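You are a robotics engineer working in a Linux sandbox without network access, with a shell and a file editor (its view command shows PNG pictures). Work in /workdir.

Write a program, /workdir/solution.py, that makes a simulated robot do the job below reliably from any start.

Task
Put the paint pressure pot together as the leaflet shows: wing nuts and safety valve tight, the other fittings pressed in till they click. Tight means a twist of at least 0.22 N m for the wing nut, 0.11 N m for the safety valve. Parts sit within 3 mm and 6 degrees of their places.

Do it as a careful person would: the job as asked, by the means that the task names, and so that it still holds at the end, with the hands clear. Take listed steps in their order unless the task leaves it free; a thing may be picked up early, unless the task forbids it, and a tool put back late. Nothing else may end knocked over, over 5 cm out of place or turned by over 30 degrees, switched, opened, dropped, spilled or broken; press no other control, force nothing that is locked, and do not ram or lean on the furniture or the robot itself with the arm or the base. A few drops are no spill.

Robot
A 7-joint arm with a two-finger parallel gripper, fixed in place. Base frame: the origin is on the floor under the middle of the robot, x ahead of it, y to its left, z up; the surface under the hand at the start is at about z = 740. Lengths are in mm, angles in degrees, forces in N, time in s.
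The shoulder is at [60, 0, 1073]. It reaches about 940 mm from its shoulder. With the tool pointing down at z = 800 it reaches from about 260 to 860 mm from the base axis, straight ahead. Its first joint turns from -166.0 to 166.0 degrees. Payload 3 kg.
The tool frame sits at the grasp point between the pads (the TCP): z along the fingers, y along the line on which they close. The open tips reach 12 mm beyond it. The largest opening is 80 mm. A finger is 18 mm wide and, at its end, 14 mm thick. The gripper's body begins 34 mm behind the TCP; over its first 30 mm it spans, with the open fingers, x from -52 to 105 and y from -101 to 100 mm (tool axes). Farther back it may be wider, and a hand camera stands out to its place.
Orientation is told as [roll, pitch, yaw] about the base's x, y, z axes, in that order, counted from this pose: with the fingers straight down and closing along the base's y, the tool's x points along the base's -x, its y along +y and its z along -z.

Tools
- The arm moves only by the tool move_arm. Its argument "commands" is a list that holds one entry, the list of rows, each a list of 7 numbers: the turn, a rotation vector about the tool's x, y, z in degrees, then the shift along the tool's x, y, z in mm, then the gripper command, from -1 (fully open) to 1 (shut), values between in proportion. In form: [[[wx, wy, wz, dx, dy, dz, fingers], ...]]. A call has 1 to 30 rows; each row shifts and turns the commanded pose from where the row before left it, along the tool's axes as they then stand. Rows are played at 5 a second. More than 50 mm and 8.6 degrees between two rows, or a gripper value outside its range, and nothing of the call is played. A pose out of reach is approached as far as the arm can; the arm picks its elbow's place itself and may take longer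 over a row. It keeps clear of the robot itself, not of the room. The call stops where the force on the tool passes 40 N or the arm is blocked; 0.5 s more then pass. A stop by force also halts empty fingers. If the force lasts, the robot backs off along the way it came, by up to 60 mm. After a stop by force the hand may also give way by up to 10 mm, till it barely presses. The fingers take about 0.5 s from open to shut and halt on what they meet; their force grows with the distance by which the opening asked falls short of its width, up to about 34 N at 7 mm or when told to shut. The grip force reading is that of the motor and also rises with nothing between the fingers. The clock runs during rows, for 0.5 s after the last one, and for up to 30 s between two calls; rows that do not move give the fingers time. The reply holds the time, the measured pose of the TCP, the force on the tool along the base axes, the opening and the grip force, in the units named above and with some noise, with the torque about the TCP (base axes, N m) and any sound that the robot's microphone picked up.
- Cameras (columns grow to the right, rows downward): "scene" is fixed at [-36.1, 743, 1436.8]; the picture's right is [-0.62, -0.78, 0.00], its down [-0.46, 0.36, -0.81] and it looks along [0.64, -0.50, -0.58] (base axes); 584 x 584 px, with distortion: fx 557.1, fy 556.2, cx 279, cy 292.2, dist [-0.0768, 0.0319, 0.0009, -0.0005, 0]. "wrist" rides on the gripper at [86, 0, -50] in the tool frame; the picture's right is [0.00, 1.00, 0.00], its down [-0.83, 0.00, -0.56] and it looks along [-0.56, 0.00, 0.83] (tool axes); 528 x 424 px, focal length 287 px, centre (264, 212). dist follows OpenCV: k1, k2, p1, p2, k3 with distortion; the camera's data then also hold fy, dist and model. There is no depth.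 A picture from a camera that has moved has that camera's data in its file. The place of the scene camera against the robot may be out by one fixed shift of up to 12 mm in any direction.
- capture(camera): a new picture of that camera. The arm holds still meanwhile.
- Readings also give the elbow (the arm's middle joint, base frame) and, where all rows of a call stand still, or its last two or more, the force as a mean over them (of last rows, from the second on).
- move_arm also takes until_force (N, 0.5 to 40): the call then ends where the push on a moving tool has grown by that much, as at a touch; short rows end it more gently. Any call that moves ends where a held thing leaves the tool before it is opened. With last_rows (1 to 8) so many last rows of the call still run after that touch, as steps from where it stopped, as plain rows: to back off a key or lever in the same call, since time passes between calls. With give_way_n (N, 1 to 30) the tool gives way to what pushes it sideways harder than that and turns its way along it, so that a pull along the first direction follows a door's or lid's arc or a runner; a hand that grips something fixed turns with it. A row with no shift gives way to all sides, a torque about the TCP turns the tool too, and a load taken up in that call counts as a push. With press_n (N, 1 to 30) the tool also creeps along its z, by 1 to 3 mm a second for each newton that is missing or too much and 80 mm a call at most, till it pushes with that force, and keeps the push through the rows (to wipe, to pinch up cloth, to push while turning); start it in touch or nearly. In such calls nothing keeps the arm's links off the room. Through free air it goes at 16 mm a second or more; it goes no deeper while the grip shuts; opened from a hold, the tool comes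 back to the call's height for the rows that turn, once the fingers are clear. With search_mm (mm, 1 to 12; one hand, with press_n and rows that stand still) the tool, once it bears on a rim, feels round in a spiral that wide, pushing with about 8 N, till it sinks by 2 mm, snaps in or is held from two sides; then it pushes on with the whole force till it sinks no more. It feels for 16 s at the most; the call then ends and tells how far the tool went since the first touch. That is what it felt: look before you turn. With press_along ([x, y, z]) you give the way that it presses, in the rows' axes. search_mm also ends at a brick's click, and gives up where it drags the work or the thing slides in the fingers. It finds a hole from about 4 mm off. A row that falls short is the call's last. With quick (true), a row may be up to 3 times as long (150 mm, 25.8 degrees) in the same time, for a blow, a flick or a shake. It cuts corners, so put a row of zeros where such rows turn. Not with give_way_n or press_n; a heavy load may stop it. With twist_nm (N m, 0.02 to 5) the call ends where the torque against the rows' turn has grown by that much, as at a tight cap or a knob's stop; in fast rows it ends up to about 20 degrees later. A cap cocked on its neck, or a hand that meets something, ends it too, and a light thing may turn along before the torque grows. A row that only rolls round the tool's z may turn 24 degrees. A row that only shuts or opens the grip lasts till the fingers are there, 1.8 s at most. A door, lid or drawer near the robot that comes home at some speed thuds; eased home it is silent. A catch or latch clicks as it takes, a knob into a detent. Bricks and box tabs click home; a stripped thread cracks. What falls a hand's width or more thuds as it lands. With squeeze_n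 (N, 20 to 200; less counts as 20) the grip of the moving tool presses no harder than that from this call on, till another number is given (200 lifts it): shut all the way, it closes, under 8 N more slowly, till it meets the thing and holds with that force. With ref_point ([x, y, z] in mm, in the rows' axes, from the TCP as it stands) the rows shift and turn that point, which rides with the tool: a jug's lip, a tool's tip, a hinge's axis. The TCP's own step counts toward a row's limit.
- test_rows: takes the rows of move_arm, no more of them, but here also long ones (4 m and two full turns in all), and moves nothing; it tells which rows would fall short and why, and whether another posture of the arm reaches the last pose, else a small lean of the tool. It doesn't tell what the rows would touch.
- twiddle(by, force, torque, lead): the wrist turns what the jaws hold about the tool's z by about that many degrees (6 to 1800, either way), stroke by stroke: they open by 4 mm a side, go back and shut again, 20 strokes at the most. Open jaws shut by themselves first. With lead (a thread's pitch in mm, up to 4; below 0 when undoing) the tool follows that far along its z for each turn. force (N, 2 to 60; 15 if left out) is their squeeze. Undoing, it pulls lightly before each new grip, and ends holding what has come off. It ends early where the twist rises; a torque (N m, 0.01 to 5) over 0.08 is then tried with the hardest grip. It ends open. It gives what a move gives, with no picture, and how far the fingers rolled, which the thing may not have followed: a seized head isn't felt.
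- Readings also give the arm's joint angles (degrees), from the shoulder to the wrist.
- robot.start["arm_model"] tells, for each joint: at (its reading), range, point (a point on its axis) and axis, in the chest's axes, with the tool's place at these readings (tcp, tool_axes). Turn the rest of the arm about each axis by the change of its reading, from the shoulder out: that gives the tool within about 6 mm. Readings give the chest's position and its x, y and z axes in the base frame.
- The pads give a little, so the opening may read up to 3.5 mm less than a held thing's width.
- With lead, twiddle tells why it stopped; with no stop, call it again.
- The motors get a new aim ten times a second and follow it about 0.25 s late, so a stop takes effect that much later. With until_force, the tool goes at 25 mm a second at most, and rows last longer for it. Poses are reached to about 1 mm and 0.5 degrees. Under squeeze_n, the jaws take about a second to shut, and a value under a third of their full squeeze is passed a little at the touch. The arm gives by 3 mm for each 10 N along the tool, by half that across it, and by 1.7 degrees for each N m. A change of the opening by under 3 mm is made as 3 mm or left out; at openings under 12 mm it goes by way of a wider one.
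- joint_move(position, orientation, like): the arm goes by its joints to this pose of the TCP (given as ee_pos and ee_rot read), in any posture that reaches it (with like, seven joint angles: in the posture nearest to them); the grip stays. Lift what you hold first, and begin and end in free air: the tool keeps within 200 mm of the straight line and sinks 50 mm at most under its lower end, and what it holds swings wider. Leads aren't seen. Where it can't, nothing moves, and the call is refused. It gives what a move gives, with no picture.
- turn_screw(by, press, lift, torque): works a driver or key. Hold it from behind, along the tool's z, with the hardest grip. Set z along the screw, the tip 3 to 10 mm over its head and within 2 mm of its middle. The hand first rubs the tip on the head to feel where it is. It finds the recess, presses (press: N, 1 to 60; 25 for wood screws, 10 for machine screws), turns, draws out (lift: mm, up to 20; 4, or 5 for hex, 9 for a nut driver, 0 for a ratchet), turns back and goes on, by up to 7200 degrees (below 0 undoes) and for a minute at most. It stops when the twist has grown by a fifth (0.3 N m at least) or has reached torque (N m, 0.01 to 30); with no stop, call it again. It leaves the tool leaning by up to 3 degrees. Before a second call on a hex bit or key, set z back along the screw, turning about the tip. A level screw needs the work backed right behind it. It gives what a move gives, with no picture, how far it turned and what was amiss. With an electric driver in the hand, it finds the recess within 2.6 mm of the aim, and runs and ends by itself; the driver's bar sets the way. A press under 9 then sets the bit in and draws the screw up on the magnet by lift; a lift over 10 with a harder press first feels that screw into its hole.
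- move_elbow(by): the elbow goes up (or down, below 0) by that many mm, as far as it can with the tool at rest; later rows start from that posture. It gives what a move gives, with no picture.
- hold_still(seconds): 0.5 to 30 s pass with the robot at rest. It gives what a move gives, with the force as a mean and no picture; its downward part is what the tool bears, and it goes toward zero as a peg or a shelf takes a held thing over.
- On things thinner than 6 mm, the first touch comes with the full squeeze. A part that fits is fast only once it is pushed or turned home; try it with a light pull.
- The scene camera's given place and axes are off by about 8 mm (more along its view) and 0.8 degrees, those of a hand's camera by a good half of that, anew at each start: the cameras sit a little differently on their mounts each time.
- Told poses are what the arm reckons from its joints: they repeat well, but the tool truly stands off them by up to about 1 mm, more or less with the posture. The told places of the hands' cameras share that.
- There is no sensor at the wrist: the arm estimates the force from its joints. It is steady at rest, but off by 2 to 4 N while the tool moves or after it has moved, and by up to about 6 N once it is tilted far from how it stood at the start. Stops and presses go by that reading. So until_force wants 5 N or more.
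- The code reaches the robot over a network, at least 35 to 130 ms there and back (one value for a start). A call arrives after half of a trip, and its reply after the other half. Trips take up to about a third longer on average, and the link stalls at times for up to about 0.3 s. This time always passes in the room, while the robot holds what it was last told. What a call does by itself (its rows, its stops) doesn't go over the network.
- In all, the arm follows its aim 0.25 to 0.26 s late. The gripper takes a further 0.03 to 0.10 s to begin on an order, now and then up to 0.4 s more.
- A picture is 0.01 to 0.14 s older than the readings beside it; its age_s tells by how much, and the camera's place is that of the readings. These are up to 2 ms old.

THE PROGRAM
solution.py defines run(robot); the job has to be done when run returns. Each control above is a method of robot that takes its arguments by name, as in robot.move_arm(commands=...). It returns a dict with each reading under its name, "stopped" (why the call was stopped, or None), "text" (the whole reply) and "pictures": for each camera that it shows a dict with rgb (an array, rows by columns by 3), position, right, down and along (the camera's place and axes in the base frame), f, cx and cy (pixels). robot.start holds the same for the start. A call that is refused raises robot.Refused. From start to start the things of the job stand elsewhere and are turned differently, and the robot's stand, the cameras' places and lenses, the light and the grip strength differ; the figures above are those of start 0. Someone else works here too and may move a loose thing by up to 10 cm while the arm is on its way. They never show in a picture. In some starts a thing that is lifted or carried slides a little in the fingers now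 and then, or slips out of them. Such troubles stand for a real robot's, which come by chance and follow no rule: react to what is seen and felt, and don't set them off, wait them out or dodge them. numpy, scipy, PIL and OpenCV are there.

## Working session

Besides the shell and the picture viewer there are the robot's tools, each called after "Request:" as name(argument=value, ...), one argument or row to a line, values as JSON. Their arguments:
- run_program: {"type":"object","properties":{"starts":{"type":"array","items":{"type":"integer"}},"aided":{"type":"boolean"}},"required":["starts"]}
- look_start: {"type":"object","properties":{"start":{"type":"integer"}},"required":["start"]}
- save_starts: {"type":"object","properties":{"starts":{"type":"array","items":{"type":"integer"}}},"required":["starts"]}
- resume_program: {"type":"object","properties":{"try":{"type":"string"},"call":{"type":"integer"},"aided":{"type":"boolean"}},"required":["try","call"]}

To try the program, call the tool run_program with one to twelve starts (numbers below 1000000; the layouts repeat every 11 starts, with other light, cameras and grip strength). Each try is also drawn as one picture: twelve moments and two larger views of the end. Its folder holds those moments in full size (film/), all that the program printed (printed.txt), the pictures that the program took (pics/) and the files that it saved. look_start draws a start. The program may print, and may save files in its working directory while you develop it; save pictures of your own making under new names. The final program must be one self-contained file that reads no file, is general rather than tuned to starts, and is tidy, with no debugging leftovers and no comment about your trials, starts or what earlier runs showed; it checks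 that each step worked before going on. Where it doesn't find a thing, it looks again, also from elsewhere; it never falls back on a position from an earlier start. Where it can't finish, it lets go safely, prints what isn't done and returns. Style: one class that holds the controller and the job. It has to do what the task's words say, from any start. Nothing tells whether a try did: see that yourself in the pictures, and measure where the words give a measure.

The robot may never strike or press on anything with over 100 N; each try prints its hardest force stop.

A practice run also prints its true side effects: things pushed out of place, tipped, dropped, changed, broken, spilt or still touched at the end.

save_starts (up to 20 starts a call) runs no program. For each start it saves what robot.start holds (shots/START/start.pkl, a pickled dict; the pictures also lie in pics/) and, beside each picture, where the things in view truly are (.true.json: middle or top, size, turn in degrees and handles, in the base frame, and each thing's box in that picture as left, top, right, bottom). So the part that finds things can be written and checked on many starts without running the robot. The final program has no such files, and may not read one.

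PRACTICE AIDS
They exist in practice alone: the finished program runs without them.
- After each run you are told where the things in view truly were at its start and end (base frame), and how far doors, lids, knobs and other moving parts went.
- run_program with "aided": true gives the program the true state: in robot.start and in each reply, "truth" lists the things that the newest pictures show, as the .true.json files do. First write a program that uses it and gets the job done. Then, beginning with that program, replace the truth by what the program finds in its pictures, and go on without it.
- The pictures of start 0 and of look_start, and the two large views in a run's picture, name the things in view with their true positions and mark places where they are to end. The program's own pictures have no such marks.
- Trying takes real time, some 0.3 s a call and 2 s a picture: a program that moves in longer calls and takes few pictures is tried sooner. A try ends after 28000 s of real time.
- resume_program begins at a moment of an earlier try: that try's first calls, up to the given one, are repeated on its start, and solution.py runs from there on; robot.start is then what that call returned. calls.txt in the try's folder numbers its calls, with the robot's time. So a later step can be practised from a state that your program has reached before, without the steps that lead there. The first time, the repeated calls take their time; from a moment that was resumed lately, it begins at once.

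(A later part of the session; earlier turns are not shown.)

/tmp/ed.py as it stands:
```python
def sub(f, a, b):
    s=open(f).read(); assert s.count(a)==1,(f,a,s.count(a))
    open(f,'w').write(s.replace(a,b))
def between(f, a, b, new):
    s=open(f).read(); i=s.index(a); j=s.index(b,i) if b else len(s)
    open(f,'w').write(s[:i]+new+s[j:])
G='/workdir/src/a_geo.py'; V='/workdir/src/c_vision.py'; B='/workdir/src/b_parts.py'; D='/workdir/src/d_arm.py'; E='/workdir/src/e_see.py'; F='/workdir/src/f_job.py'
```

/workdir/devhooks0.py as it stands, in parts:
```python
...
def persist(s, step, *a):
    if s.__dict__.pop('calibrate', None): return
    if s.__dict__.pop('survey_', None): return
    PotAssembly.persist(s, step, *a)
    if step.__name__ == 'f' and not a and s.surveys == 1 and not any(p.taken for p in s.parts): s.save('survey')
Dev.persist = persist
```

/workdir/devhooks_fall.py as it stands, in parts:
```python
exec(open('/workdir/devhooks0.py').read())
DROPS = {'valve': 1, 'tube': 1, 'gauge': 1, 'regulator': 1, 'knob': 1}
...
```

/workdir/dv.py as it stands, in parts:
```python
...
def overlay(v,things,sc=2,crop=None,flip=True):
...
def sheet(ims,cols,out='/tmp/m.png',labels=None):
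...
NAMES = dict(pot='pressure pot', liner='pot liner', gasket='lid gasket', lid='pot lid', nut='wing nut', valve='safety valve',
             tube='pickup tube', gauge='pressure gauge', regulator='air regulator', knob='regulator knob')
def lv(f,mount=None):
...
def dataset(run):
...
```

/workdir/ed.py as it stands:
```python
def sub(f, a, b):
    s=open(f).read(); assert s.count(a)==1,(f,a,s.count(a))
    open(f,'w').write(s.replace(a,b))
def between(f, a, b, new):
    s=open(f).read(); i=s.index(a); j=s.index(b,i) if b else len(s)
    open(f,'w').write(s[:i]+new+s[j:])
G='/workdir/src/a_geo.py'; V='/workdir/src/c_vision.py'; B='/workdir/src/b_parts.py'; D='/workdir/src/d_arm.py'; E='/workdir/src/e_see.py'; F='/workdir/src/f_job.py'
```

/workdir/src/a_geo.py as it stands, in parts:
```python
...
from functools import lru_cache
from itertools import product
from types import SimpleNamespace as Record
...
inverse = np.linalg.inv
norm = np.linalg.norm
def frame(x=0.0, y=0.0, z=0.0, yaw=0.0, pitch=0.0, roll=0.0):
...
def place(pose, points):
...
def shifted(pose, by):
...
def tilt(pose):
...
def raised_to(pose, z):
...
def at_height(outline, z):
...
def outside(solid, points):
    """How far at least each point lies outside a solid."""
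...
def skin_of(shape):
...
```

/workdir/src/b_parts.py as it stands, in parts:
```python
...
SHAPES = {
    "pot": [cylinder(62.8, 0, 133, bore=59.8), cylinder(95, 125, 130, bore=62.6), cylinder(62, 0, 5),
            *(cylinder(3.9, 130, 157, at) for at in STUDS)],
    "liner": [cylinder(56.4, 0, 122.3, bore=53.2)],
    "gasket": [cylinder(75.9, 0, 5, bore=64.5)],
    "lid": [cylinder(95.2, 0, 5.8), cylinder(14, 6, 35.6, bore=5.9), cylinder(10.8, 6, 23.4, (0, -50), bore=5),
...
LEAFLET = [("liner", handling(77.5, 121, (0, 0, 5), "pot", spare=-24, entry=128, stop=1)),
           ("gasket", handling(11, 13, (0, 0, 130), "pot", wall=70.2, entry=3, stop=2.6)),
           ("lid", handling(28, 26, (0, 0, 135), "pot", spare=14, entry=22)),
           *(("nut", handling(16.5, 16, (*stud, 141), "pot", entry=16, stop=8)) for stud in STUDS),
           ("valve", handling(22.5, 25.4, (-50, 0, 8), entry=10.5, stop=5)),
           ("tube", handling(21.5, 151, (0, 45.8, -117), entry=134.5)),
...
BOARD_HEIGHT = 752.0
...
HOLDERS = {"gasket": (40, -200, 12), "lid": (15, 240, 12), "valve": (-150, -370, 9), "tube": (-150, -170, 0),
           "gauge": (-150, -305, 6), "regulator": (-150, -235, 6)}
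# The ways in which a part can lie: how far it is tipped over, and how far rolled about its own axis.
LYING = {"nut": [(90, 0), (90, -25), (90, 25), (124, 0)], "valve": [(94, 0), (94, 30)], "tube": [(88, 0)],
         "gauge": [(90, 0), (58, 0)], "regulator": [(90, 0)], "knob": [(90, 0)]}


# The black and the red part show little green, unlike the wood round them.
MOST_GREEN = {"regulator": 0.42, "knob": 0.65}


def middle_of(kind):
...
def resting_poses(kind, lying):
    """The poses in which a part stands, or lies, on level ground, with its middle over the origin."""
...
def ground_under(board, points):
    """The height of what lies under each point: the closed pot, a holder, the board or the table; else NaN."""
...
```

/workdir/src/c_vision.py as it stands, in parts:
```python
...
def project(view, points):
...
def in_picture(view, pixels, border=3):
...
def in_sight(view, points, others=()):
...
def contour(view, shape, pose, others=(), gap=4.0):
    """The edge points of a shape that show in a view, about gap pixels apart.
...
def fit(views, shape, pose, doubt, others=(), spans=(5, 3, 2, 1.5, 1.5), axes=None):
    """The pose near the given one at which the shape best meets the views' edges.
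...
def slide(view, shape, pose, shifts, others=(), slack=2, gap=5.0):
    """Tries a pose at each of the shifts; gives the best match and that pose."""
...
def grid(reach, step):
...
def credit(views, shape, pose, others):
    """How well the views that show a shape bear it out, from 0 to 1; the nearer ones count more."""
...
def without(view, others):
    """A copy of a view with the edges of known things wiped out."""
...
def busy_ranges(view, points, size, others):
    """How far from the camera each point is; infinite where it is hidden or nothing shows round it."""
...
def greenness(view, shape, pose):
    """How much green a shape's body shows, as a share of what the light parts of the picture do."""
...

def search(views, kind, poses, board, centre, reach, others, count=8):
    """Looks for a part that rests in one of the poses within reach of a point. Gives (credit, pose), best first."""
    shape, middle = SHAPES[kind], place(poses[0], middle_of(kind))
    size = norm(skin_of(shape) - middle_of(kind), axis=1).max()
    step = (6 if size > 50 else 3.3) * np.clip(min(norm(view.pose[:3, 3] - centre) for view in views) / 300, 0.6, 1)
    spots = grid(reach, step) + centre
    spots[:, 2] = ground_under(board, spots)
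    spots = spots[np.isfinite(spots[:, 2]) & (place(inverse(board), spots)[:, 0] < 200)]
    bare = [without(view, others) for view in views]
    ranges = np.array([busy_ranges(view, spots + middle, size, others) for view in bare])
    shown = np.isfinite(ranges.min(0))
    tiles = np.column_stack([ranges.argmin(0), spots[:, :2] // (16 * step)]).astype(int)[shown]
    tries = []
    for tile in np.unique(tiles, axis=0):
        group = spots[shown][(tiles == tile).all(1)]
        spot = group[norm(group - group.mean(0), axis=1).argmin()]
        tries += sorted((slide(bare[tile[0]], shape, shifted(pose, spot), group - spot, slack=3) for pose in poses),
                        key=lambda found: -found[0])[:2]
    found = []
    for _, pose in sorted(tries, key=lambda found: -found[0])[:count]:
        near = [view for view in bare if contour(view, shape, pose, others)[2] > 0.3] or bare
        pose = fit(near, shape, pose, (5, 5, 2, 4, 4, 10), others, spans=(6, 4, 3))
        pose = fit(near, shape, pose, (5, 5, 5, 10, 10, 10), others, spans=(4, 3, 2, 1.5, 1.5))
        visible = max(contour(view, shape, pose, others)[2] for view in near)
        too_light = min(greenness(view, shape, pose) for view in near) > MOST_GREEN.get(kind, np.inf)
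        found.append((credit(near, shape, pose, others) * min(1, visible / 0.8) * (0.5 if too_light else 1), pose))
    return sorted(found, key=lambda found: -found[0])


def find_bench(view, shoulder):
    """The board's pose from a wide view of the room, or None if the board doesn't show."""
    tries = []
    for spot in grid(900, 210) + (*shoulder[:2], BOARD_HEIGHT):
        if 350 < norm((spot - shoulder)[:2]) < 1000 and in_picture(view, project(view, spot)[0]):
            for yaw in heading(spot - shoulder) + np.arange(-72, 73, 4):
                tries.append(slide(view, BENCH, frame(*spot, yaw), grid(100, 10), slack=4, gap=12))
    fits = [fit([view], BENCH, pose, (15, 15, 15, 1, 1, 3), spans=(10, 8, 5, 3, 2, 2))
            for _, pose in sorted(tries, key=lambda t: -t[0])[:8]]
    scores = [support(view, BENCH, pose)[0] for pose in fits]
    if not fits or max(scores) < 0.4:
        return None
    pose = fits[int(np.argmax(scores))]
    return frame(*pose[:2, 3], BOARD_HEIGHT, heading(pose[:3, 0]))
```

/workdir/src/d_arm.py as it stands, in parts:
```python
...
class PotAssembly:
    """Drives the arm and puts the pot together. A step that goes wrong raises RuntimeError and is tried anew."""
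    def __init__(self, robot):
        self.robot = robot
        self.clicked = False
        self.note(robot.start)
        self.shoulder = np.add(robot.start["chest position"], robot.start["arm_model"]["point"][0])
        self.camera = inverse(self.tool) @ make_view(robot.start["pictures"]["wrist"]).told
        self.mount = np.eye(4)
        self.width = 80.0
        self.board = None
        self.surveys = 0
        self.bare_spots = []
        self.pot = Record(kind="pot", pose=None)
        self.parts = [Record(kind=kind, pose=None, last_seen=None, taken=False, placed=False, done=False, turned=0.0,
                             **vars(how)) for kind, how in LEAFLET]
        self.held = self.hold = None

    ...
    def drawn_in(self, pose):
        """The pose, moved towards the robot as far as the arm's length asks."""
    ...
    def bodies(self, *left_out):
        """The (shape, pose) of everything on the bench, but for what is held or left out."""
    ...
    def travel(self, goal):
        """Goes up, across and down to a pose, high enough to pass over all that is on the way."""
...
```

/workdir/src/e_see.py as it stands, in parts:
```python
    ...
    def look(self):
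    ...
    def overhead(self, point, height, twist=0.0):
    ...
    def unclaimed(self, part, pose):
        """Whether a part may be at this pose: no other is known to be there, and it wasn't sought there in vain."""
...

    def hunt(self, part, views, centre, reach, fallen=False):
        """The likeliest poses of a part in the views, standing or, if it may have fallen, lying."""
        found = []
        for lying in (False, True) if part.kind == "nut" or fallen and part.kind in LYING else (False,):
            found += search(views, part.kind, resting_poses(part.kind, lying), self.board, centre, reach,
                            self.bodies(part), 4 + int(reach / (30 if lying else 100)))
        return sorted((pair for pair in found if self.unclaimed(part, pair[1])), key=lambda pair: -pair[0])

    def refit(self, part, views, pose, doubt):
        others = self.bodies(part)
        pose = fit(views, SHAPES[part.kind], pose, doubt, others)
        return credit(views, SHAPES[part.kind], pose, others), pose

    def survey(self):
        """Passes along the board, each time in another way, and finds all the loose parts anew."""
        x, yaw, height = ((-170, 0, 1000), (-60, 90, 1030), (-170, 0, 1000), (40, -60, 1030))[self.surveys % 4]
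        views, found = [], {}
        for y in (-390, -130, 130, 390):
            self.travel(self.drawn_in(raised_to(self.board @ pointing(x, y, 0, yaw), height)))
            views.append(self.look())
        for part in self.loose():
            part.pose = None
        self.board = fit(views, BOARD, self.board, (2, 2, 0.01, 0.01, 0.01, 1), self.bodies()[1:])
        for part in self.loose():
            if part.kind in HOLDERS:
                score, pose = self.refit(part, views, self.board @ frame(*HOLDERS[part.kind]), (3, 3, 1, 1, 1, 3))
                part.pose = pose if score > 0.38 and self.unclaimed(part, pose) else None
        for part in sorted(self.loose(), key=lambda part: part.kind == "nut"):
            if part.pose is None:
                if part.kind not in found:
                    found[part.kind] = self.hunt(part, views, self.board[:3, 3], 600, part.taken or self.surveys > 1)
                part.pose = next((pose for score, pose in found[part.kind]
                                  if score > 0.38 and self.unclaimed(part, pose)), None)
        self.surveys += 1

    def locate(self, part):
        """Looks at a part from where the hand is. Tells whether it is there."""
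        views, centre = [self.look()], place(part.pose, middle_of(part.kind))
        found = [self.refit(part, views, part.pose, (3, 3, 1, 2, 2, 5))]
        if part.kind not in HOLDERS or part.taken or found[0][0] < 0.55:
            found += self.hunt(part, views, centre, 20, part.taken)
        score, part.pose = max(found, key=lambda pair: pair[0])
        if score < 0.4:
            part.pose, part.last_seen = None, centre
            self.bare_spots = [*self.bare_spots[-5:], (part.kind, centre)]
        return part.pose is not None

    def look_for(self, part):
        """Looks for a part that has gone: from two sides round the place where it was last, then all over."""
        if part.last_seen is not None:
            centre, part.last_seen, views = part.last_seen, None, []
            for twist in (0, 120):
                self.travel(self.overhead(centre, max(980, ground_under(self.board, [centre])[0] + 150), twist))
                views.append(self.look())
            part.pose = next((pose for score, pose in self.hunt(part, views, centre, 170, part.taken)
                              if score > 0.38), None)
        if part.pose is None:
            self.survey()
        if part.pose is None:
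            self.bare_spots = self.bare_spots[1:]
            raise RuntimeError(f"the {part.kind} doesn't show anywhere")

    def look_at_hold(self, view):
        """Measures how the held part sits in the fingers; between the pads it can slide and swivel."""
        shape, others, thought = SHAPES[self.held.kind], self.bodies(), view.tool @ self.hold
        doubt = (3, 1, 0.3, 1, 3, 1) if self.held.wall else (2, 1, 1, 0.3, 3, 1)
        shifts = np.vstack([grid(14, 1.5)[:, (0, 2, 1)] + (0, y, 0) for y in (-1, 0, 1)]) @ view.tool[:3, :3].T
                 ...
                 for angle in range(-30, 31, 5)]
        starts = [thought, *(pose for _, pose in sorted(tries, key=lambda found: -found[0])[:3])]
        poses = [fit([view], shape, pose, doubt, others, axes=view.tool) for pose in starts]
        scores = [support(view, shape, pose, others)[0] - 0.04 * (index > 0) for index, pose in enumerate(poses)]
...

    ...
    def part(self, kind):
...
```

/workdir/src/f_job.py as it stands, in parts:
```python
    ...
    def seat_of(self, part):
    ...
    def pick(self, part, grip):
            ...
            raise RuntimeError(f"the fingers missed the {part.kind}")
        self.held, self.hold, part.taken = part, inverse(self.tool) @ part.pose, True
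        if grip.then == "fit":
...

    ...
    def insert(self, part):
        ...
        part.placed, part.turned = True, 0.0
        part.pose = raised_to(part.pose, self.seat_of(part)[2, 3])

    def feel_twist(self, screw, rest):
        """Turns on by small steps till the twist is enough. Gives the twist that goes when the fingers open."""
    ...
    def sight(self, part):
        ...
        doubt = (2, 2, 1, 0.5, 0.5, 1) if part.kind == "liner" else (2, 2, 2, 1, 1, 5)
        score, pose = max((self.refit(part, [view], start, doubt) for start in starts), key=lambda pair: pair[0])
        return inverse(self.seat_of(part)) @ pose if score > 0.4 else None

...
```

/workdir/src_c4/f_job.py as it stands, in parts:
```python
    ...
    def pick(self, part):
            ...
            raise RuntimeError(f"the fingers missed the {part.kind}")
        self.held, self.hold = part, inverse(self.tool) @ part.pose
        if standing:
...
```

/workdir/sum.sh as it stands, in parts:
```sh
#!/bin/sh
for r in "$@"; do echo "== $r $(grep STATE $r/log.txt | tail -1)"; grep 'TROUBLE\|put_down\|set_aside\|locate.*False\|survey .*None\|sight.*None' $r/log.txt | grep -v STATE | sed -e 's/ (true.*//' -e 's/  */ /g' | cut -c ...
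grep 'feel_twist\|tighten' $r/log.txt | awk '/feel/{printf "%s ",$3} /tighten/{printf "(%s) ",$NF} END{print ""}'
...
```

```bash
cd /workdir && cat > lg.sh <<'P'
#!/bin/sh
# lg.sh RUN a b : compact log
grep -v "${X:-refit\|look_at_pot\|feel_\|inspect}" runs/$1/log.txt | awk -v a=${2:-0} -v b=${3:-99999} '{n=substr($1,2,length($1)-2)+0} n>=a && n<=b' | sed -e 's/array//' -e 's/  */ /g' -e 's/\[ /[/g' -e 's/ ,/,/g' | uniq | cut -c1-${W:-135}
P
chmod +x lg.sh; for r in 60 62; do ./lg.sh 033_start$r 80 260 | grep -v 'survey nut\|hunt nut\|hunt knob\|hunt gauge' | head -48; echo; done
```

```text
[81] sight lid [-2.2 -1.6 -0.1] t0.1 y-0.8 ERR [-1.2 1.2 -0.3] (true t0 y-46.0)
[83] sight lid [-2. -1. -0.3] t0.2 y-1.0 ERR [-1. 0.7 -0.5] (true t0 y-46.0)
[83] STATE lid t 175.5 cpu 64
[83] plan_grip valve 2 (([586.7, 199.1, 787., 0., -0., 0., 53.4]), 42, 'fit', 6)
[85] locate valve True [586.5 199. 761.5] t0.3 y45.0 ERR [-1.5 -0.1 1.4] (true t0 y-45.0)
[85] plan_grip valve 0 (([586.5, 199., 786.9, -0., -0., 0., 54.2]), 42, 'fit', 6)
[91] pick valve op 21.1 hold [0.3 0. 25.5] [0.0, -0.0, -1.0]
[92] DROP valve [640.2 253.1 894.6] t169.2 y-104.5
[100] hunt valve [0.49, 0.48, 0.48, 0.48, 0.27, 0.26]
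[100] look_for valve [625. 258.7 766.6] t97.1 y-79.2 ERR [-0.9 0.5 0.5] (true t95 y-85.0)
[100] plan_grip valve 100 (([608.3, 254.4, 764.8, 0., -0., 0., -0.3]), 44, 'lay', 6)
[102] hunt valve [0.6, 0.47, 0.25, 0.24, 0.21, 0.21]
[102] locate valve True [624.1 258.3 766.7] t96.3 y-78.8 ERR [-1.9 -0. 0.9] (true t95 y-85.0)
[102] plan_grip valve 103 (([607.3, 253.9, 764.8, 0., -0., 0., -0.2]), 44, 'lay', 3)
[109] pick valve op 23.8 hold [-16.7 -2.7 -2.2] [0.98, 0.17, 0.11]
[113] put_down
[113] plan_grip valve 82 (([179.7, 662., 771.3, -4.6, -44.8, 0., 94.4]), 39, 'fit', 6)
[115] hunt valve [0.55, 0.44, 0.32, 0.32, 0.24, 0.18]
[115] locate valve True [206. 668.1 762.4] t89.6 y-75.3 ERR [-2.1 -0.1 -0.5] (true t90 y-76.0)
[115] plan_grip valve 74 (([177.5, 660.8, 771.3, 10., -38.7, 0., 114.5]), 34, 'fit', 6)
[121] pick valve op 23.6 hold [16.3 -0. 26.4] [-0.76, -0.0, -0.65]
[122] look_at_hold 0.50 [19.1 0.7 26.1] [-0.1 50.4 0. ] ERR [-1.7 0.5 0. ] (true t90 y-76.0)
[124] look_at_hold 0.55 [19.2 0.7 26.2] [-0.1 50.2 0. ] ERR [-1. -0.7 0.8] (true t0 y-95.0)
[125] bring [-0.4 0.4 14.4] t0.1 y-169.6
[126] lower [-0.2 -0.2 4.8] t0.2 y-169.8 [1.9, 0.4, -0.6]
[142] tighten valve [394.8 530.4 895. ] t0.0 y54.1 tight True turned 1080
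[144] sight valve [-0.6 -0.4 0.6] t0.1 y15.4 ERR [-1.2 -0.3 1.4] (true t0 y-92.0)
[144] STATE valve t 327.3 cpu 88
[144] plan_grip tube 0 (([446., 340.4, 902.9, 0., 0., -0., 33.5]), 42, 'fit', 6)
[146] locate tube True [445.1 340.4 751.9] t0.1 y45.0 ERR [-1. 0.5 0.4] (true t0 y-45.0)
[146] plan_grip tube 0 (([445.1, 340.4, 902.9, 0., 0., -0., 33.5]), 42, 'fit', 6)
[152] pick tube op 20.9 hold [0.1 0. 151.5] [-0.0, -0.0, -1.0]
[153] DROP tube [499.4 393.9 1009.1] t173.8 y-104.9
[161] hunt tube [0.4, 0.31, 0.29, 0.28, 0.24, 0.23]
[161] look_for tube [571. 387.7 794.1] t100.3 y132.6 ERR [157.9 76.7 -27.1] (true t53 y-50.0)
[161] plan_grip tube 114 (([631.1, 443., 779.3, 0., -0., 0., 4.8]), 29, 'lay', 6)
[163] hunt tube [0.31, 0.29, 0.27, 0.26, 0.21, 0.18]
[163] locate tube False None 
[167] hunt tube [0.37, 0.35, 0.32, 0.3, 0.28, 0.25]
[175] hunt tube [0.56, 0.38, 0.37, 0.36, 0.35, 0.34]
[175] look_for tube [698.9 179.7 753.2] t2.2 y-0.0 ERR [226.8 -186.8 32.6] (true t53 y-50.0)
[175] plan_grip tube 0 (([698.9, 179.7, 904.2, 0., -0., 0., 44.3]), 42, 'fit', 6)
[177] hunt tube [0.25, 0.23, 0.22, 0.2, 0.13, 0.13]
[177] locate tube False None 
[181] hunt tube [0.37, 0.32, 0.32, 0.31, 0.28, 0.27]
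[189] hunt tube [0.34, 0.33, 0.33, 0.33, 0.31, 0.3]
[189] TROUBLE in look_for the tube doesn't show anywhere
[198] hunt tube [0.46, 0.38, 0.38, 0.37, 0.35, 0.35]

[80] bring [0.3 0.1 26. ] t0.0 y0.2
[81] lower [0.4 0.3 0.2] t0.0 y0.2 [-0.2, 1.4, -6.7]
[84] sight lid [0.8 1.3 0. ] t0.1 y0.2 ERR [-0.8 1.5 -0.2] (true t0 y-90.0)
[84] STATE lid t 165.6 cpu 64
[84] plan_grip valve 0 (([505.3, -273.9, 786.8, -0., -0., 0., 45.7]), 42, 'fit', 6)
[86] locate valve True [505.7 -273.7 760.9] t1.0 y1.4 ERR [-0.7 1.1 0.8] (true t0 y-90.0)
[86] plan_grip valve 0 (([505.7, -273.7, 786.3, 0., 0., -0., 48. ]), 42, 'fit', 6)
[93] pick valve op 21.0 hold [-0. 0. 26.8] [0.02, 0.0, -1.0]
[94] DROP valve [580.6 -272.8 886.5] t167.6 y-164.1
[102] hunt valve [0.46, 0.46, 0.45, 0.45, 0.3, 0.28]
[102] look_for valve [577.4 -263.4 762.7] t90.3 y-169.3 ERR [-1.3 1.1 -0.5] (true t90 y-169.0)
[102] plan_grip valve 94 (([572.6, -238.4, 764.8, 0., -0., 0., 25.8]), 68, 'lay', 6)
[104] hunt valve [0.55, 0.55, 0.48, 0.43, 0.2, 0.19]
[104] locate valve True [577.3 -263.1 763.2] t90.7 y-168.9 ERR [-1.7 1.3 -0.1] (true t90 y-169.0)
[104] plan_grip valve 92 (([572.2, -238.2, 764.8, 0., -0., 0., 26.5]), 68, 'lay', 6)
[110] pick valve op 47.2 hold [-3.9 -24.5 1.2] [0.17, 0.99, 0.01]
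[114] put_down
[114] plan_grip valve 68 (([549., 336., 771.1, -32.5, -38., 0., 105. ]), 34, 'fit', 6)
[116] hunt valve [0.56, 0.41, 0.26, 0.19, 0.18, 0.17]
[116] locate valve True [566.2 321.7 760.9] t88.8 y-130.4 ERR [-2.5 2.1 -1.6] (true t90 y-131.0)
[116] plan_grip valve 64 (([547.1, 338.4, 771.1, -32.9, -37.7, 0., 104.1]), 34, 'fit', 6)
[122] pick valve op 23.5 hold [8.4 -0. 26.6] [-0.62, -0.0, -0.78]
[123] look_at_hold 0.48 [12.5 0.9 26.7] [0.1 39.8 -0. ] ERR [-1.7 2.1 -0.2] (true t90 y-131.0)
[125] look_at_hold 0.55 [12.7 0.8 26.7] [0.2 39.9 -0. ] ERR [-1.2 -0.5 0.9] (true t0 y-150.0)
[127] bring [-0.4 -0.4 14.4] t0.2 y-179.5
[128] lower [-0.5 -0.8 5.3] t0.3 y-179.5 [-0.7, -2.2, -3.1]
[144] tighten valve [605.7 96.3 895. ] t0.0 y-8.5 tight True turned 1089
[146] sight valve [0.2 0.3 -0.3] t0.4 y0.7 ERR [-0.1 1. 0.6] (true t0 y-155.0)
[146] STATE valve t 306.9 cpu 87
[146] plan_grip tube 1 (([504.3, -74., 902.8, -0., -0., 0., 24.4]), 42, 'fit', 6)
[148] locate tube True [506.1 -74.3 751.4] t0.2 y-0.0 ERR [-0.2 0.9 -0.1] (true t0 y-90.0)
[148] plan_grip tube 0 (([506.1, -74.3, 902.4, 0., 0., -0., 24.5]), 42, 'fit', 6)
[154] pick tube op 20.8 hold [0.1 -0. 150.8] [0.0, -0.0, -1.0]
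[155] DROP tube [580.7 -73.5 1021.2] t170.4 y-164.9
[163] hunt tube [0.36, 0.35, 0.34, 0.33, 0.21, 0.2]
[171] hunt tube [0.4, 0.39, 0.37, 0.37, 0.36, 0.35]
[171] look_for tube [609.3 -70.3 760.1] t88.8 y-108.4 ERR [-18.9 14.6 -44.1] (true t53 y42.0)
[171] plan_grip tube 112 (([462.2, -21.4, 764.8, 0., -0., 0., -25.3]), 46, 'lay', 1.5)
[173] hunt tube [0.08, 0.08, 0.06, 0.0]
[173] locate tube False None 
[177] hunt tube [0.36, 0.34, 0.32, 0.3, 0.26, 0.26]
[185] hunt tube [0.32, 0.3, 0.29, 0.29, 0.27, 0.27]
[185] TROUBLE in look_for the tube doesn't show anywhere
[194] hunt tube [0.44, 0.4, 0.36, 0.35, 0.34, 0.31]
[194] plan_grip tube 178 (([606.8, -69.6, 767.8, 0., -0., 0., 45.7]), 49, 'lay', 1.5)
[197] hunt tube [0.17, 0.08, 0.05, 0.0]
[197] locate tube False None 
[201] hunt tube [0.43, 0.39, 0.3, 0.29, 0.27, 0.24]
```

View /workdir/runs/033_start62/film.png

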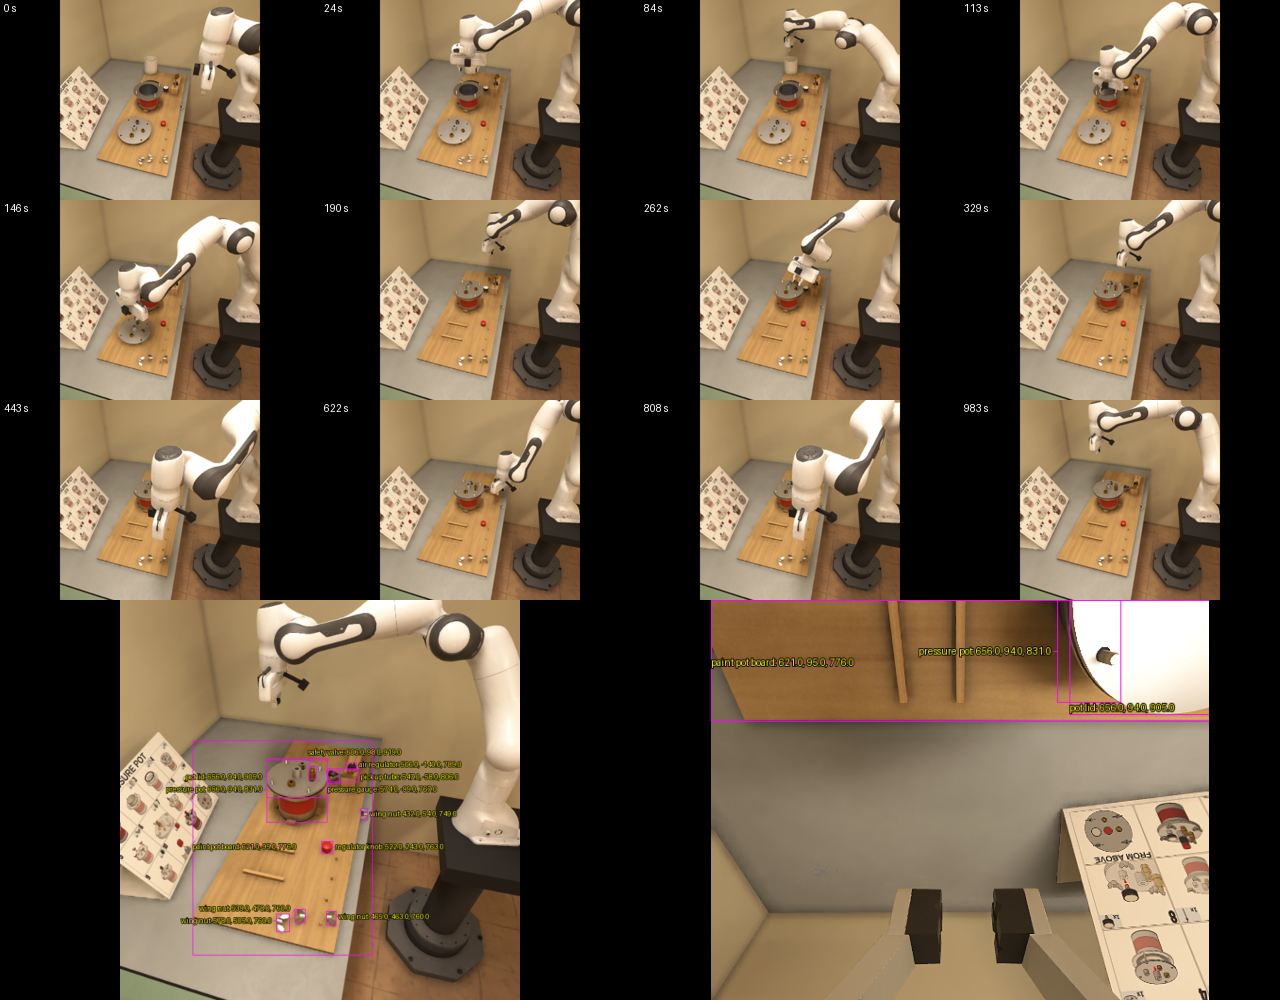

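```bash
cd /workdir && python3 - <<'P'
from dv import *
ims=[]
for r,ns in (('033_start62',(161,163)),('033_start60',(159,161))):
    for n in ns:
        v=lv(f'runs/{r}/v{n:04d}.pkl'); ims.append(overlay(v,[],1)); print([ (t['centre'],t['tilt'],t['yaw']) for t in v.truth if 'tube' in t['name']])
sheet(ims,2)
P
```

```text
[([547.0, -58.0, 806.0], 53, 42.0)]
[([547.0, -58.0, 806.0], 53, 42.0)]
[([475.0, 368.0, 806.0], 53, -50.0)]
[([475.0, 368.0, 806.0], 53, -50.0)]
```

View /tmp/m.png

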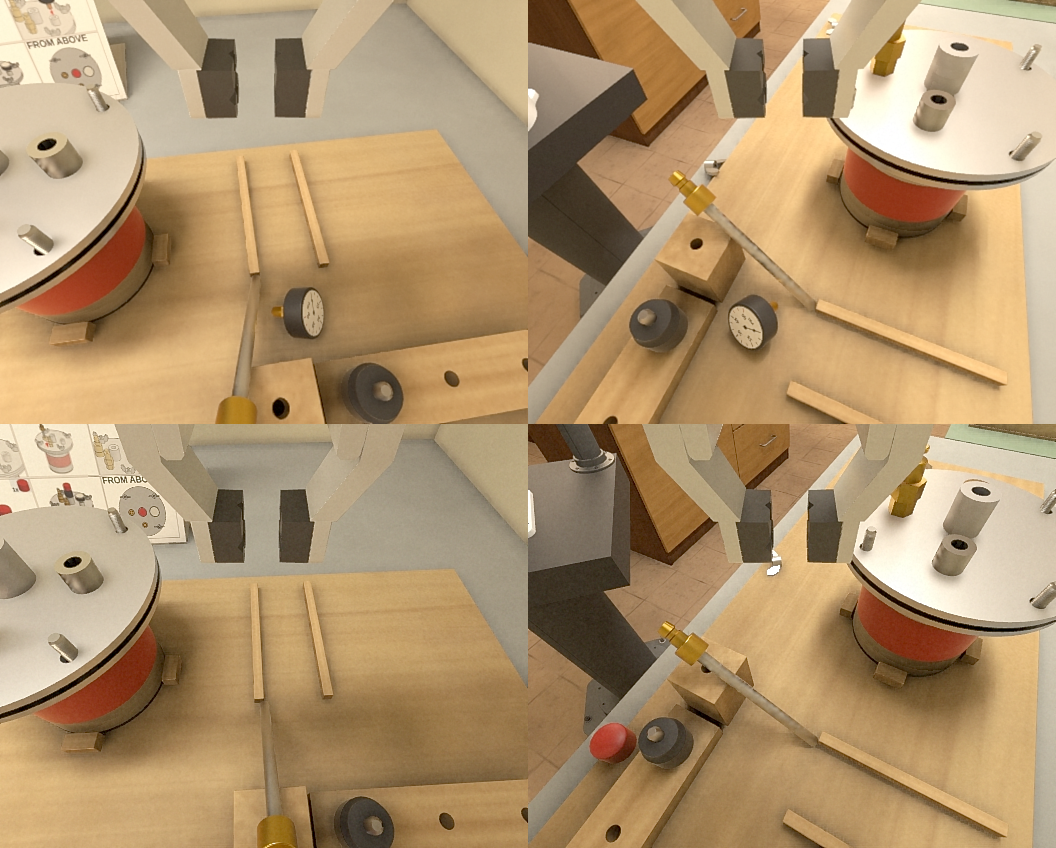

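```bash
cd /workdir && cat > t20.py <<'P'
from dv import *
import collections; R=collections.defaultdict(list)
def feat(v):
    r,g,b=cv2.GaussianBlur(v.rgb.astype(np.float32),(0,0),1.2).transpose(2,0,1)+6
    return b/g, g/r, g
for r in sorted(glob.glob('runs/019_*'))+sorted(glob.glob('runs/03[23]_*')):
    V,board=dataset(r) if '019' in r else ([lv(f) for f in sorted(glob.glob(r+'/v0*.pkl'))[:14]],None)
    out=collections.defaultdict(list)
    for v in V[7:12]:
        b=v.p['board'] if board is None else board; f1,f2,g=feat(v)
        for name,P in (('tube',(-150,-170,143)),('valve',(-150,-370,28)),('wood',(-80,-100,0)),('wood',(-80,100,0)),('wood',(60,-420,0)),('block',(-135,-185,60)),('rack',(-150,-275,20)),('potside',(-62,0,60))):
            px=project(v,place(b,P))[0]
            if in_picture(v,px,8):
                c,r_=px.round().astype(int); w=np.s_[r_-3:r_+4,c-3:c+4]; out[name].append((np.median(f1[w]),np.median(f2[w])))
        out['pic'].append((np.median(f1),np.percentile(f1,10)))
    print(r[5:],' '.join('%s %.2f/%.2f'%(k,*np.median(x,0)) for k,x in sorted(out.items())))
P
python3 t20.py
```

```text
019_start0 block 0.56/0.71 pic 0.69/0.56 potside 0.46/0.28 rack 0.54/0.69 tube 0.24/0.56 valve 0.16/0.55 wood 0.58/0.72
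019_start1 block 0.60/0.74 pic 0.74/0.60 potside 0.52/0.30 rack 0.58/0.72 tube 0.24/0.62 valve 0.17/0.57 wood 0.62/0.75
019_start10 block 0.58/0.72 pic 0.71/0.57 potside 0.55/0.26 rack 0.56/0.70 tube 0.27/0.52 valve 0.22/0.56 wood 0.59/0.74
019_start17 block 0.58/0.74 pic 0.71/0.58 potside 0.50/0.30 rack 0.56/0.72 tube 0.22/0.56 valve 0.16/0.58 wood 0.60/0.75
019_start19 block 0.65/0.81 pic 0.78/0.64 potside 0.57/0.32 rack 0.62/0.78 tube 0.25/0.68 valve 0.19/0.65 wood 0.66/0.83
019_start2 block 0.59/0.74 pic 0.72/0.59 potside 0.52/0.29 rack 0.57/0.72 tube 0.15/0.55 valve 0.16/0.59 wood 0.61/0.75
019_start3 block 0.57/0.72 pic 0.68/0.56 potside 0.47/0.29 rack 0.54/0.70 tube 0.19/0.57 valve 0.16/0.58 wood 0.58/0.73
019_start4 block 0.58/0.73 pic 0.70/0.58 potside 0.49/0.29 rack 0.55/0.70 tube 0.18/0.59 valve 0.15/0.57 wood 0.59/0.74
019_start5 block 0.57/0.71 pic 0.69/0.57 potside 0.47/0.28 rack 0.55/0.69 tube 0.21/0.53 valve 0.16/0.56 wood 0.58/0.72
019_start7 block 0.59/0.72 pic 0.71/0.58 potside 0.50/0.28 rack 0.57/0.70 tube 0.19/0.53 valve 0.16/0.57 wood 0.60/0.74
019_start9 block 0.58/0.74 pic 0.70/0.58 potside 0.50/0.30 rack 0.56/0.71 tube 0.21/0.58 valve 0.15/0.58 wood 0.59/0.75Traceback (most recent call last):
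  File "/workdir/t20.py", line 12, in <module>
    px=project(v,place(b,P))[0]
                 ~~~~~^^^^^
  File "/workdir/src/a_geo.py", line 31, in place
    return np.asarray(points, float) @ pose[:3, :3].T + pose[:3, 3]
                                       ~~~~^^^^^^^^
TypeError: 'NoneType' object is not subscriptable
```

```bash
cd /workdir && python3 - <<'P'
exec(open('/tmp/ed.py').read())
sub(G,'from itertools import product','from itertools import combinations, product')
between(V,'def search(views','def find_bench','''def best_of(found, count=None):
    return sorted(found, key=lambda pair: -pair[0])[:count]


def resting_matches(views, kind, poses, board, centre, reach, others):
    """Rough matches, as (match, pose), of a part that rests in one of the poses within reach of a point."""
    shape, middle = SHAPES[kind], place(poses[0], middle_of(kind))
    size = norm(skin_of(shape) - middle_of(kind), axis=1).max()
    step = (6 if size > 50 else 3.3) * np.clip(min(norm(view.pose[:3, 3] - centre) for view in views) / 300, 0.6, 1)
    spots = grid(reach, step) + centre
    spots[:, 2] = ground_under(board, spots)
    spots = spots[np.isfinite(spots[:, 2]) & (place(inverse(board), spots)[:, 0] < 200)]
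    ranges = np.array([busy_ranges(view, spots + middle, size, others) for view in views])
    shown = np.isfinite(ranges.min(0))
    tiles = np.column_stack([ranges.argmin(0), spots[:, :2] // (16 * step)]).astype(int)[shown]
    matches = []
    for tile in np.unique(tiles, axis=0):
        group = spots[shown][(tiles == tile).all(1)]
        spot = group[norm(group - group.mean(0), axis=1).argmin()]
        matches += best_of((slide(views[tile[0]], shape, shifted(pose, spot), group - spot, slack=3)
                            for pose in poses), 2)
    return matches


def brass_spots(views):
    """The points in space at which two views show a patch of brass, which has far less blue than wood."""
    rays, spots = [], []
    for view in views:
        _, green, blue = cv2.GaussianBlur(view.rgb.astype(np.float32) + 6, (0, 0), 1.2).transpose(2, 0, 1)
        brass = blue / green < 0.65 * np.percentile(blue / green, 10)
        _, _, patches, middles = cv2.connectedComponentsWithStats(brass.astype(np.uint8))
        ways = at_height((middles[1:][patches[1:, cv2.CC_STAT_AREA] > 40] - view.centre) / view.focal, 1)
        rays += [(view.pose[:3, 3], way) for way in ways @ view.pose[:3, :3].T]
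    for (eye, way), (other_eye, other_way) in combinations(rays, 2):
        depths = np.linalg.lstsq(np.column_stack([way, -other_way]), other_eye - eye, rcond=None)[0]
        ends = np.array([eye + depths[0] * way, other_eye + depths[1] * other_way])
        if depths.min() > 60 and norm(ends[0] - ends[1]) < 8 and all(norm(ends.mean(0) - spot) > 6 for spot in spots):
            spots.append(ends.mean(0))
    return [spot for spot in spots if -15 < spot[2] - BOARD_HEIGHT < 250]


def brass_matches(views, kind, others):
    """Rough matches of a part with a brass head, however it leans."""
    turns = [frame(yaw=yaw, roll=over) @ frame(z=-BRASS[kind]) for over in range(0, 121, 8)
             for yaw in np.linspace(0, 360, 1 + int(44 * np.sin(np.radians(over))), endpoint=False)]
    matches = []
    for spot in brass_spots(views):
        if not any(outside(solid, place(inverse(pose), [spot]))[0] < 2 for shape, pose in others for solid in shape):
            for view in views:
                if in_sight(view, spot[None], others)[0]:
                    shifts = grid(4, 2) @ view.pose[:3, :3].T
                    matches += best_of((slide(view, SHAPES[kind], shifted(turn, spot), shifts, slack=3)
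                                        for turn in turns), 2)
    return matches


def refine(views, kind, pose, others):
    """Fits a part from a rough match. Gives (credit, pose)."""
    shape = SHAPES[kind]
    near = [view for view in views if contour(view, shape, pose, others)[2] > 0.3] or views
    pose = fit(near, shape, pose, (5, 5, 2, 4, 4, 10), others, spans=(6, 4, 3))
    pose = fit(near, shape, pose, (5, 5, 5, 10, 10, 10), others, spans=(4, 3, 2, 1.5, 1.5))
    visible = max(contour(view, shape, pose, others)[2] for view in near)
    too_light = min(greenness(view, shape, pose) for view in near) > MOST_GREEN.get(kind, np.inf)
    return credit(near, shape, pose, others) * min(1, visible / 0.8) * (0.5 if too_light else 1), pose


''')
sub(V,'''for _, pose in sorted(tries, key=lambda t: -t[0])[:8]]''','''for _, pose in best_of(tries, 8)]''')
sub(B,''' "valve": [(94, 0), (94, 30)], "tube": [(88, 0)],
         "gauge": [(90, 0), (58, 0)], "regulator": [(90, 0)], "knob": [(90, 0)]}
''',''' "valve": [(94, 0), (94, 30)],
         "gauge": [(90, 0), (58, 0)], "regulator": [(90, 0)], "knob": [(90, 0)]}
''')
sub(B,'''# The black and the red part show little green, unlike the wood round them.
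MOST_GREEN = {"regulator": 0.42, "knob": 0.65}
''','''# Colours: the black and the red part show little green; two others have the middle of their brass at these heights.
MOST_GREEN = {"regulator": 0.42, "knob": 0.65}
BRASS = {"valve": 23, "tube": 149}
''')
between(E,'    def hunt','    def refit','''    def hunt(self, part, views, centre, reach):
        """The likeliest poses of a part in the views, best first. Only nuts are thought to lie at the first look."""
        kind, others, matches = part.kind, self.bodies(part), []
        views = [without(view, others) for view in views]
        if kind in BRASS and self.surveys:
            matches += best_of(brass_matches(views, kind, others), 8)
        for lying in (False, True) if kind == "nut" or kind in LYING and self.surveys else (False,):
            if kind != "tube":
                rough = resting_matches(views, kind, resting_poses(kind, lying), self.board, centre, reach, others)
                matches += best_of(rough, 4 + int(reach / (30 if lying else 100)))
        found = [refine(views, kind, pose, others) for _, pose in matches]
        return best_of((score, pose) for score, pose in found if self.unclaimed(part, pose))

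''')
sub(E,'self.board[:3, 3], 600, part.taken or self.surveys > 1)','self.board[:3, 3], 600)')
sub(E,'''        if part.kind not in HOLDERS or part.taken or found[0][0] < 0.55:
            found += self.hunt(part, views, centre, 20, part.taken)
        score, part.pose = max(found, key=lambda pair: pair[0])''','''        if part.kind not in HOLDERS or found[0][0] < 0.55:
            found += self.hunt(part, views, centre, 20)
        score, part.pose = best_of(found)[0]''')
sub(E,'''            for twist in (0, 120):
                self.travel(self.overhead(centre, max(980, ground_under(self.board, [centre])[0] + 150), twist))
                views.append(self.look())
            part.pose = next((pose for score, pose in self.hunt(part, views, centre, 170, part.taken)
                              if score > 0.38), None)''','''            for twist in (0, 90, -90):
                self.travel(self.drawn_in(self.overhead(centre, 1010, twist) @ frame(x=40)))
                views.append(self.look())
            part.pose = next((pose for score, pose in self.hunt(part, views, centre, 170) if score > 0.38), None)''')
sub(E,'from two sides round','from three sides round')
sub(E,'''*(pose for _, pose in sorted(tries, key=lambda found: -found[0])[:3])]''','''*(pose for _, pose in best_of(tries, 3))]''')
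sub(F,'''        score, pose = max((self.refit(part, [view], start, doubt) for start in starts), key=lambda pair: pair[0])''','''        score, pose = best_of(self.refit(part, [view], start, doubt) for start in starts)[0]''')
sub(F,'self.held, self.hold, part.taken = part, inverse(self.tool) @ part.pose, True','self.held, self.hold = part, inverse(self.tool) @ part.pose')
sub(D,'''last_seen=None, taken=False, placed=False, done=False, turned=0.0,
                             **vars(how)) for kind, how in LEAFLET]''','''last_seen=None, placed=False, done=False, turned=0.0, **vars(how))
                      for kind, how in LEAFLET]''')
sub(F,'''        part.pose = raised_to(part.pose, self.seat_of(part)[2, 3])

    def feel''','''        part.pose = self.seat_of(part) if part.kind == "lid" else raised_to(part.pose, self.seat_of(part)[2, 3])

    def feel''')
s=open('devhooks0.py').read().replace(" and not any(p.taken for p in s.parts)"," and not any(p.placed for p in s.parts)"); open('devhooks0.py','w').write(s)
P
./mk.sh; cat > t17.py <<'P'
"""hunt for a fallen part on saved views: t17.py run kind cx cy reach calls..."""
from dv import *
import time
exec(open("src/d_arm.py").read()+open("src/e_see.py").read()+open("src/f_job.py").read())
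r,kind=sys.argv[1:3]; c=np.array([float(sys.argv[3]),float(sys.argv[4]),752]); V=[lv(f'runs/{r}/v{int(n):04d}.pkl') for n in sys.argv[6:]]; p=V[-1].p
s=PotAssembly.__new__(PotAssembly); s.board=p['board']; s.held=None; s.surveys=1; s.bare_spots=[]
L=[Record(kind=k,pose=T) for k,T in p['things']]; s.pot,s.parts=L[0],L[1:]; part=s.part(kind); part.pose=None
t0=time.time(); F=s.hunt(part,V,c,float(sys.argv[5])); T=[t for v in V for t in v.truth if t['name']==NAMES[kind]][-1]
print('true',T['centre'],T['tilt'],T['yaw'],'%.0fs'%(time.time()-t0),[('%.2f'%s,(place(P,middle_of(kind))-T['centre']).round().tolist(),round(tilt(P))) for s,P in F[:4]],len(brass_spots(V)))
P
(python3 t17.py 033_start62 tube 580 -73 170 161 163; python3 t17.py 033_start62 tube 580 -73 600 165 167 169 171;  python3 t17.py 033_start62 valve 580 -273 170 100 102;) & (python3 t17.py 033_start60 tube 499 393 170 159 161; python3 t17.py 033_start60 tube 499 393 600 169 171 173 175;  python3 t17.py 033_start60 valve 640 253 170 98 100); wait
```

```text
true [475.0, 368.0, 806.0] 53 -50.0 2s [('0.62', [-0.0, 1.0, 1.0], 53), ('0.62', [-0.0, 1.0, 1.0], 53), ('0.31', [-11.0, -11.0, -9.0], 32), ('0.13', [-18.0, -21.0, -15.0], 18)] 1
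true [475.0, 368.0, 806.0] 53 -50.0 0s [] 2
true [547.0, -58.0, 806.0] 53 42.0 4s [('0.60', [-1.0, 1.0, -0.0], 52), ('0.58', [-1.0, 1.0, -1.0], 52), ('0.34', [-35.0, 20.0, -14.0], 15), ('0.27', [-51.0, 26.0, -12.0], 22)] 2
true [547.0, -58.0, 806.0] 53 42.0 0s [] 1
true [602.0, 252.0, 763.0] 95 -85.0 10s [('0.48', [-1.0, 1.0, 0.0], 97), ('0.45', [-1.0, 1.0, 0.0], 97), ('0.29', [6.0, -1.0, 11.0], 44), ('0.28', [1.0, -1.0, -0.0], 70)] 1
true [574.0, -240.0, 763.0] 90 -169.0 9s [('0.46', [-1.0, 1.0, -0.0], 90), ('0.46', [-1.0, 1.0, -0.0], 90), ('0.46', [-1.0, 1.0, -1.0], 91), ('0.45', [-1.0, 1.0, -0.0], 90)] 1
```

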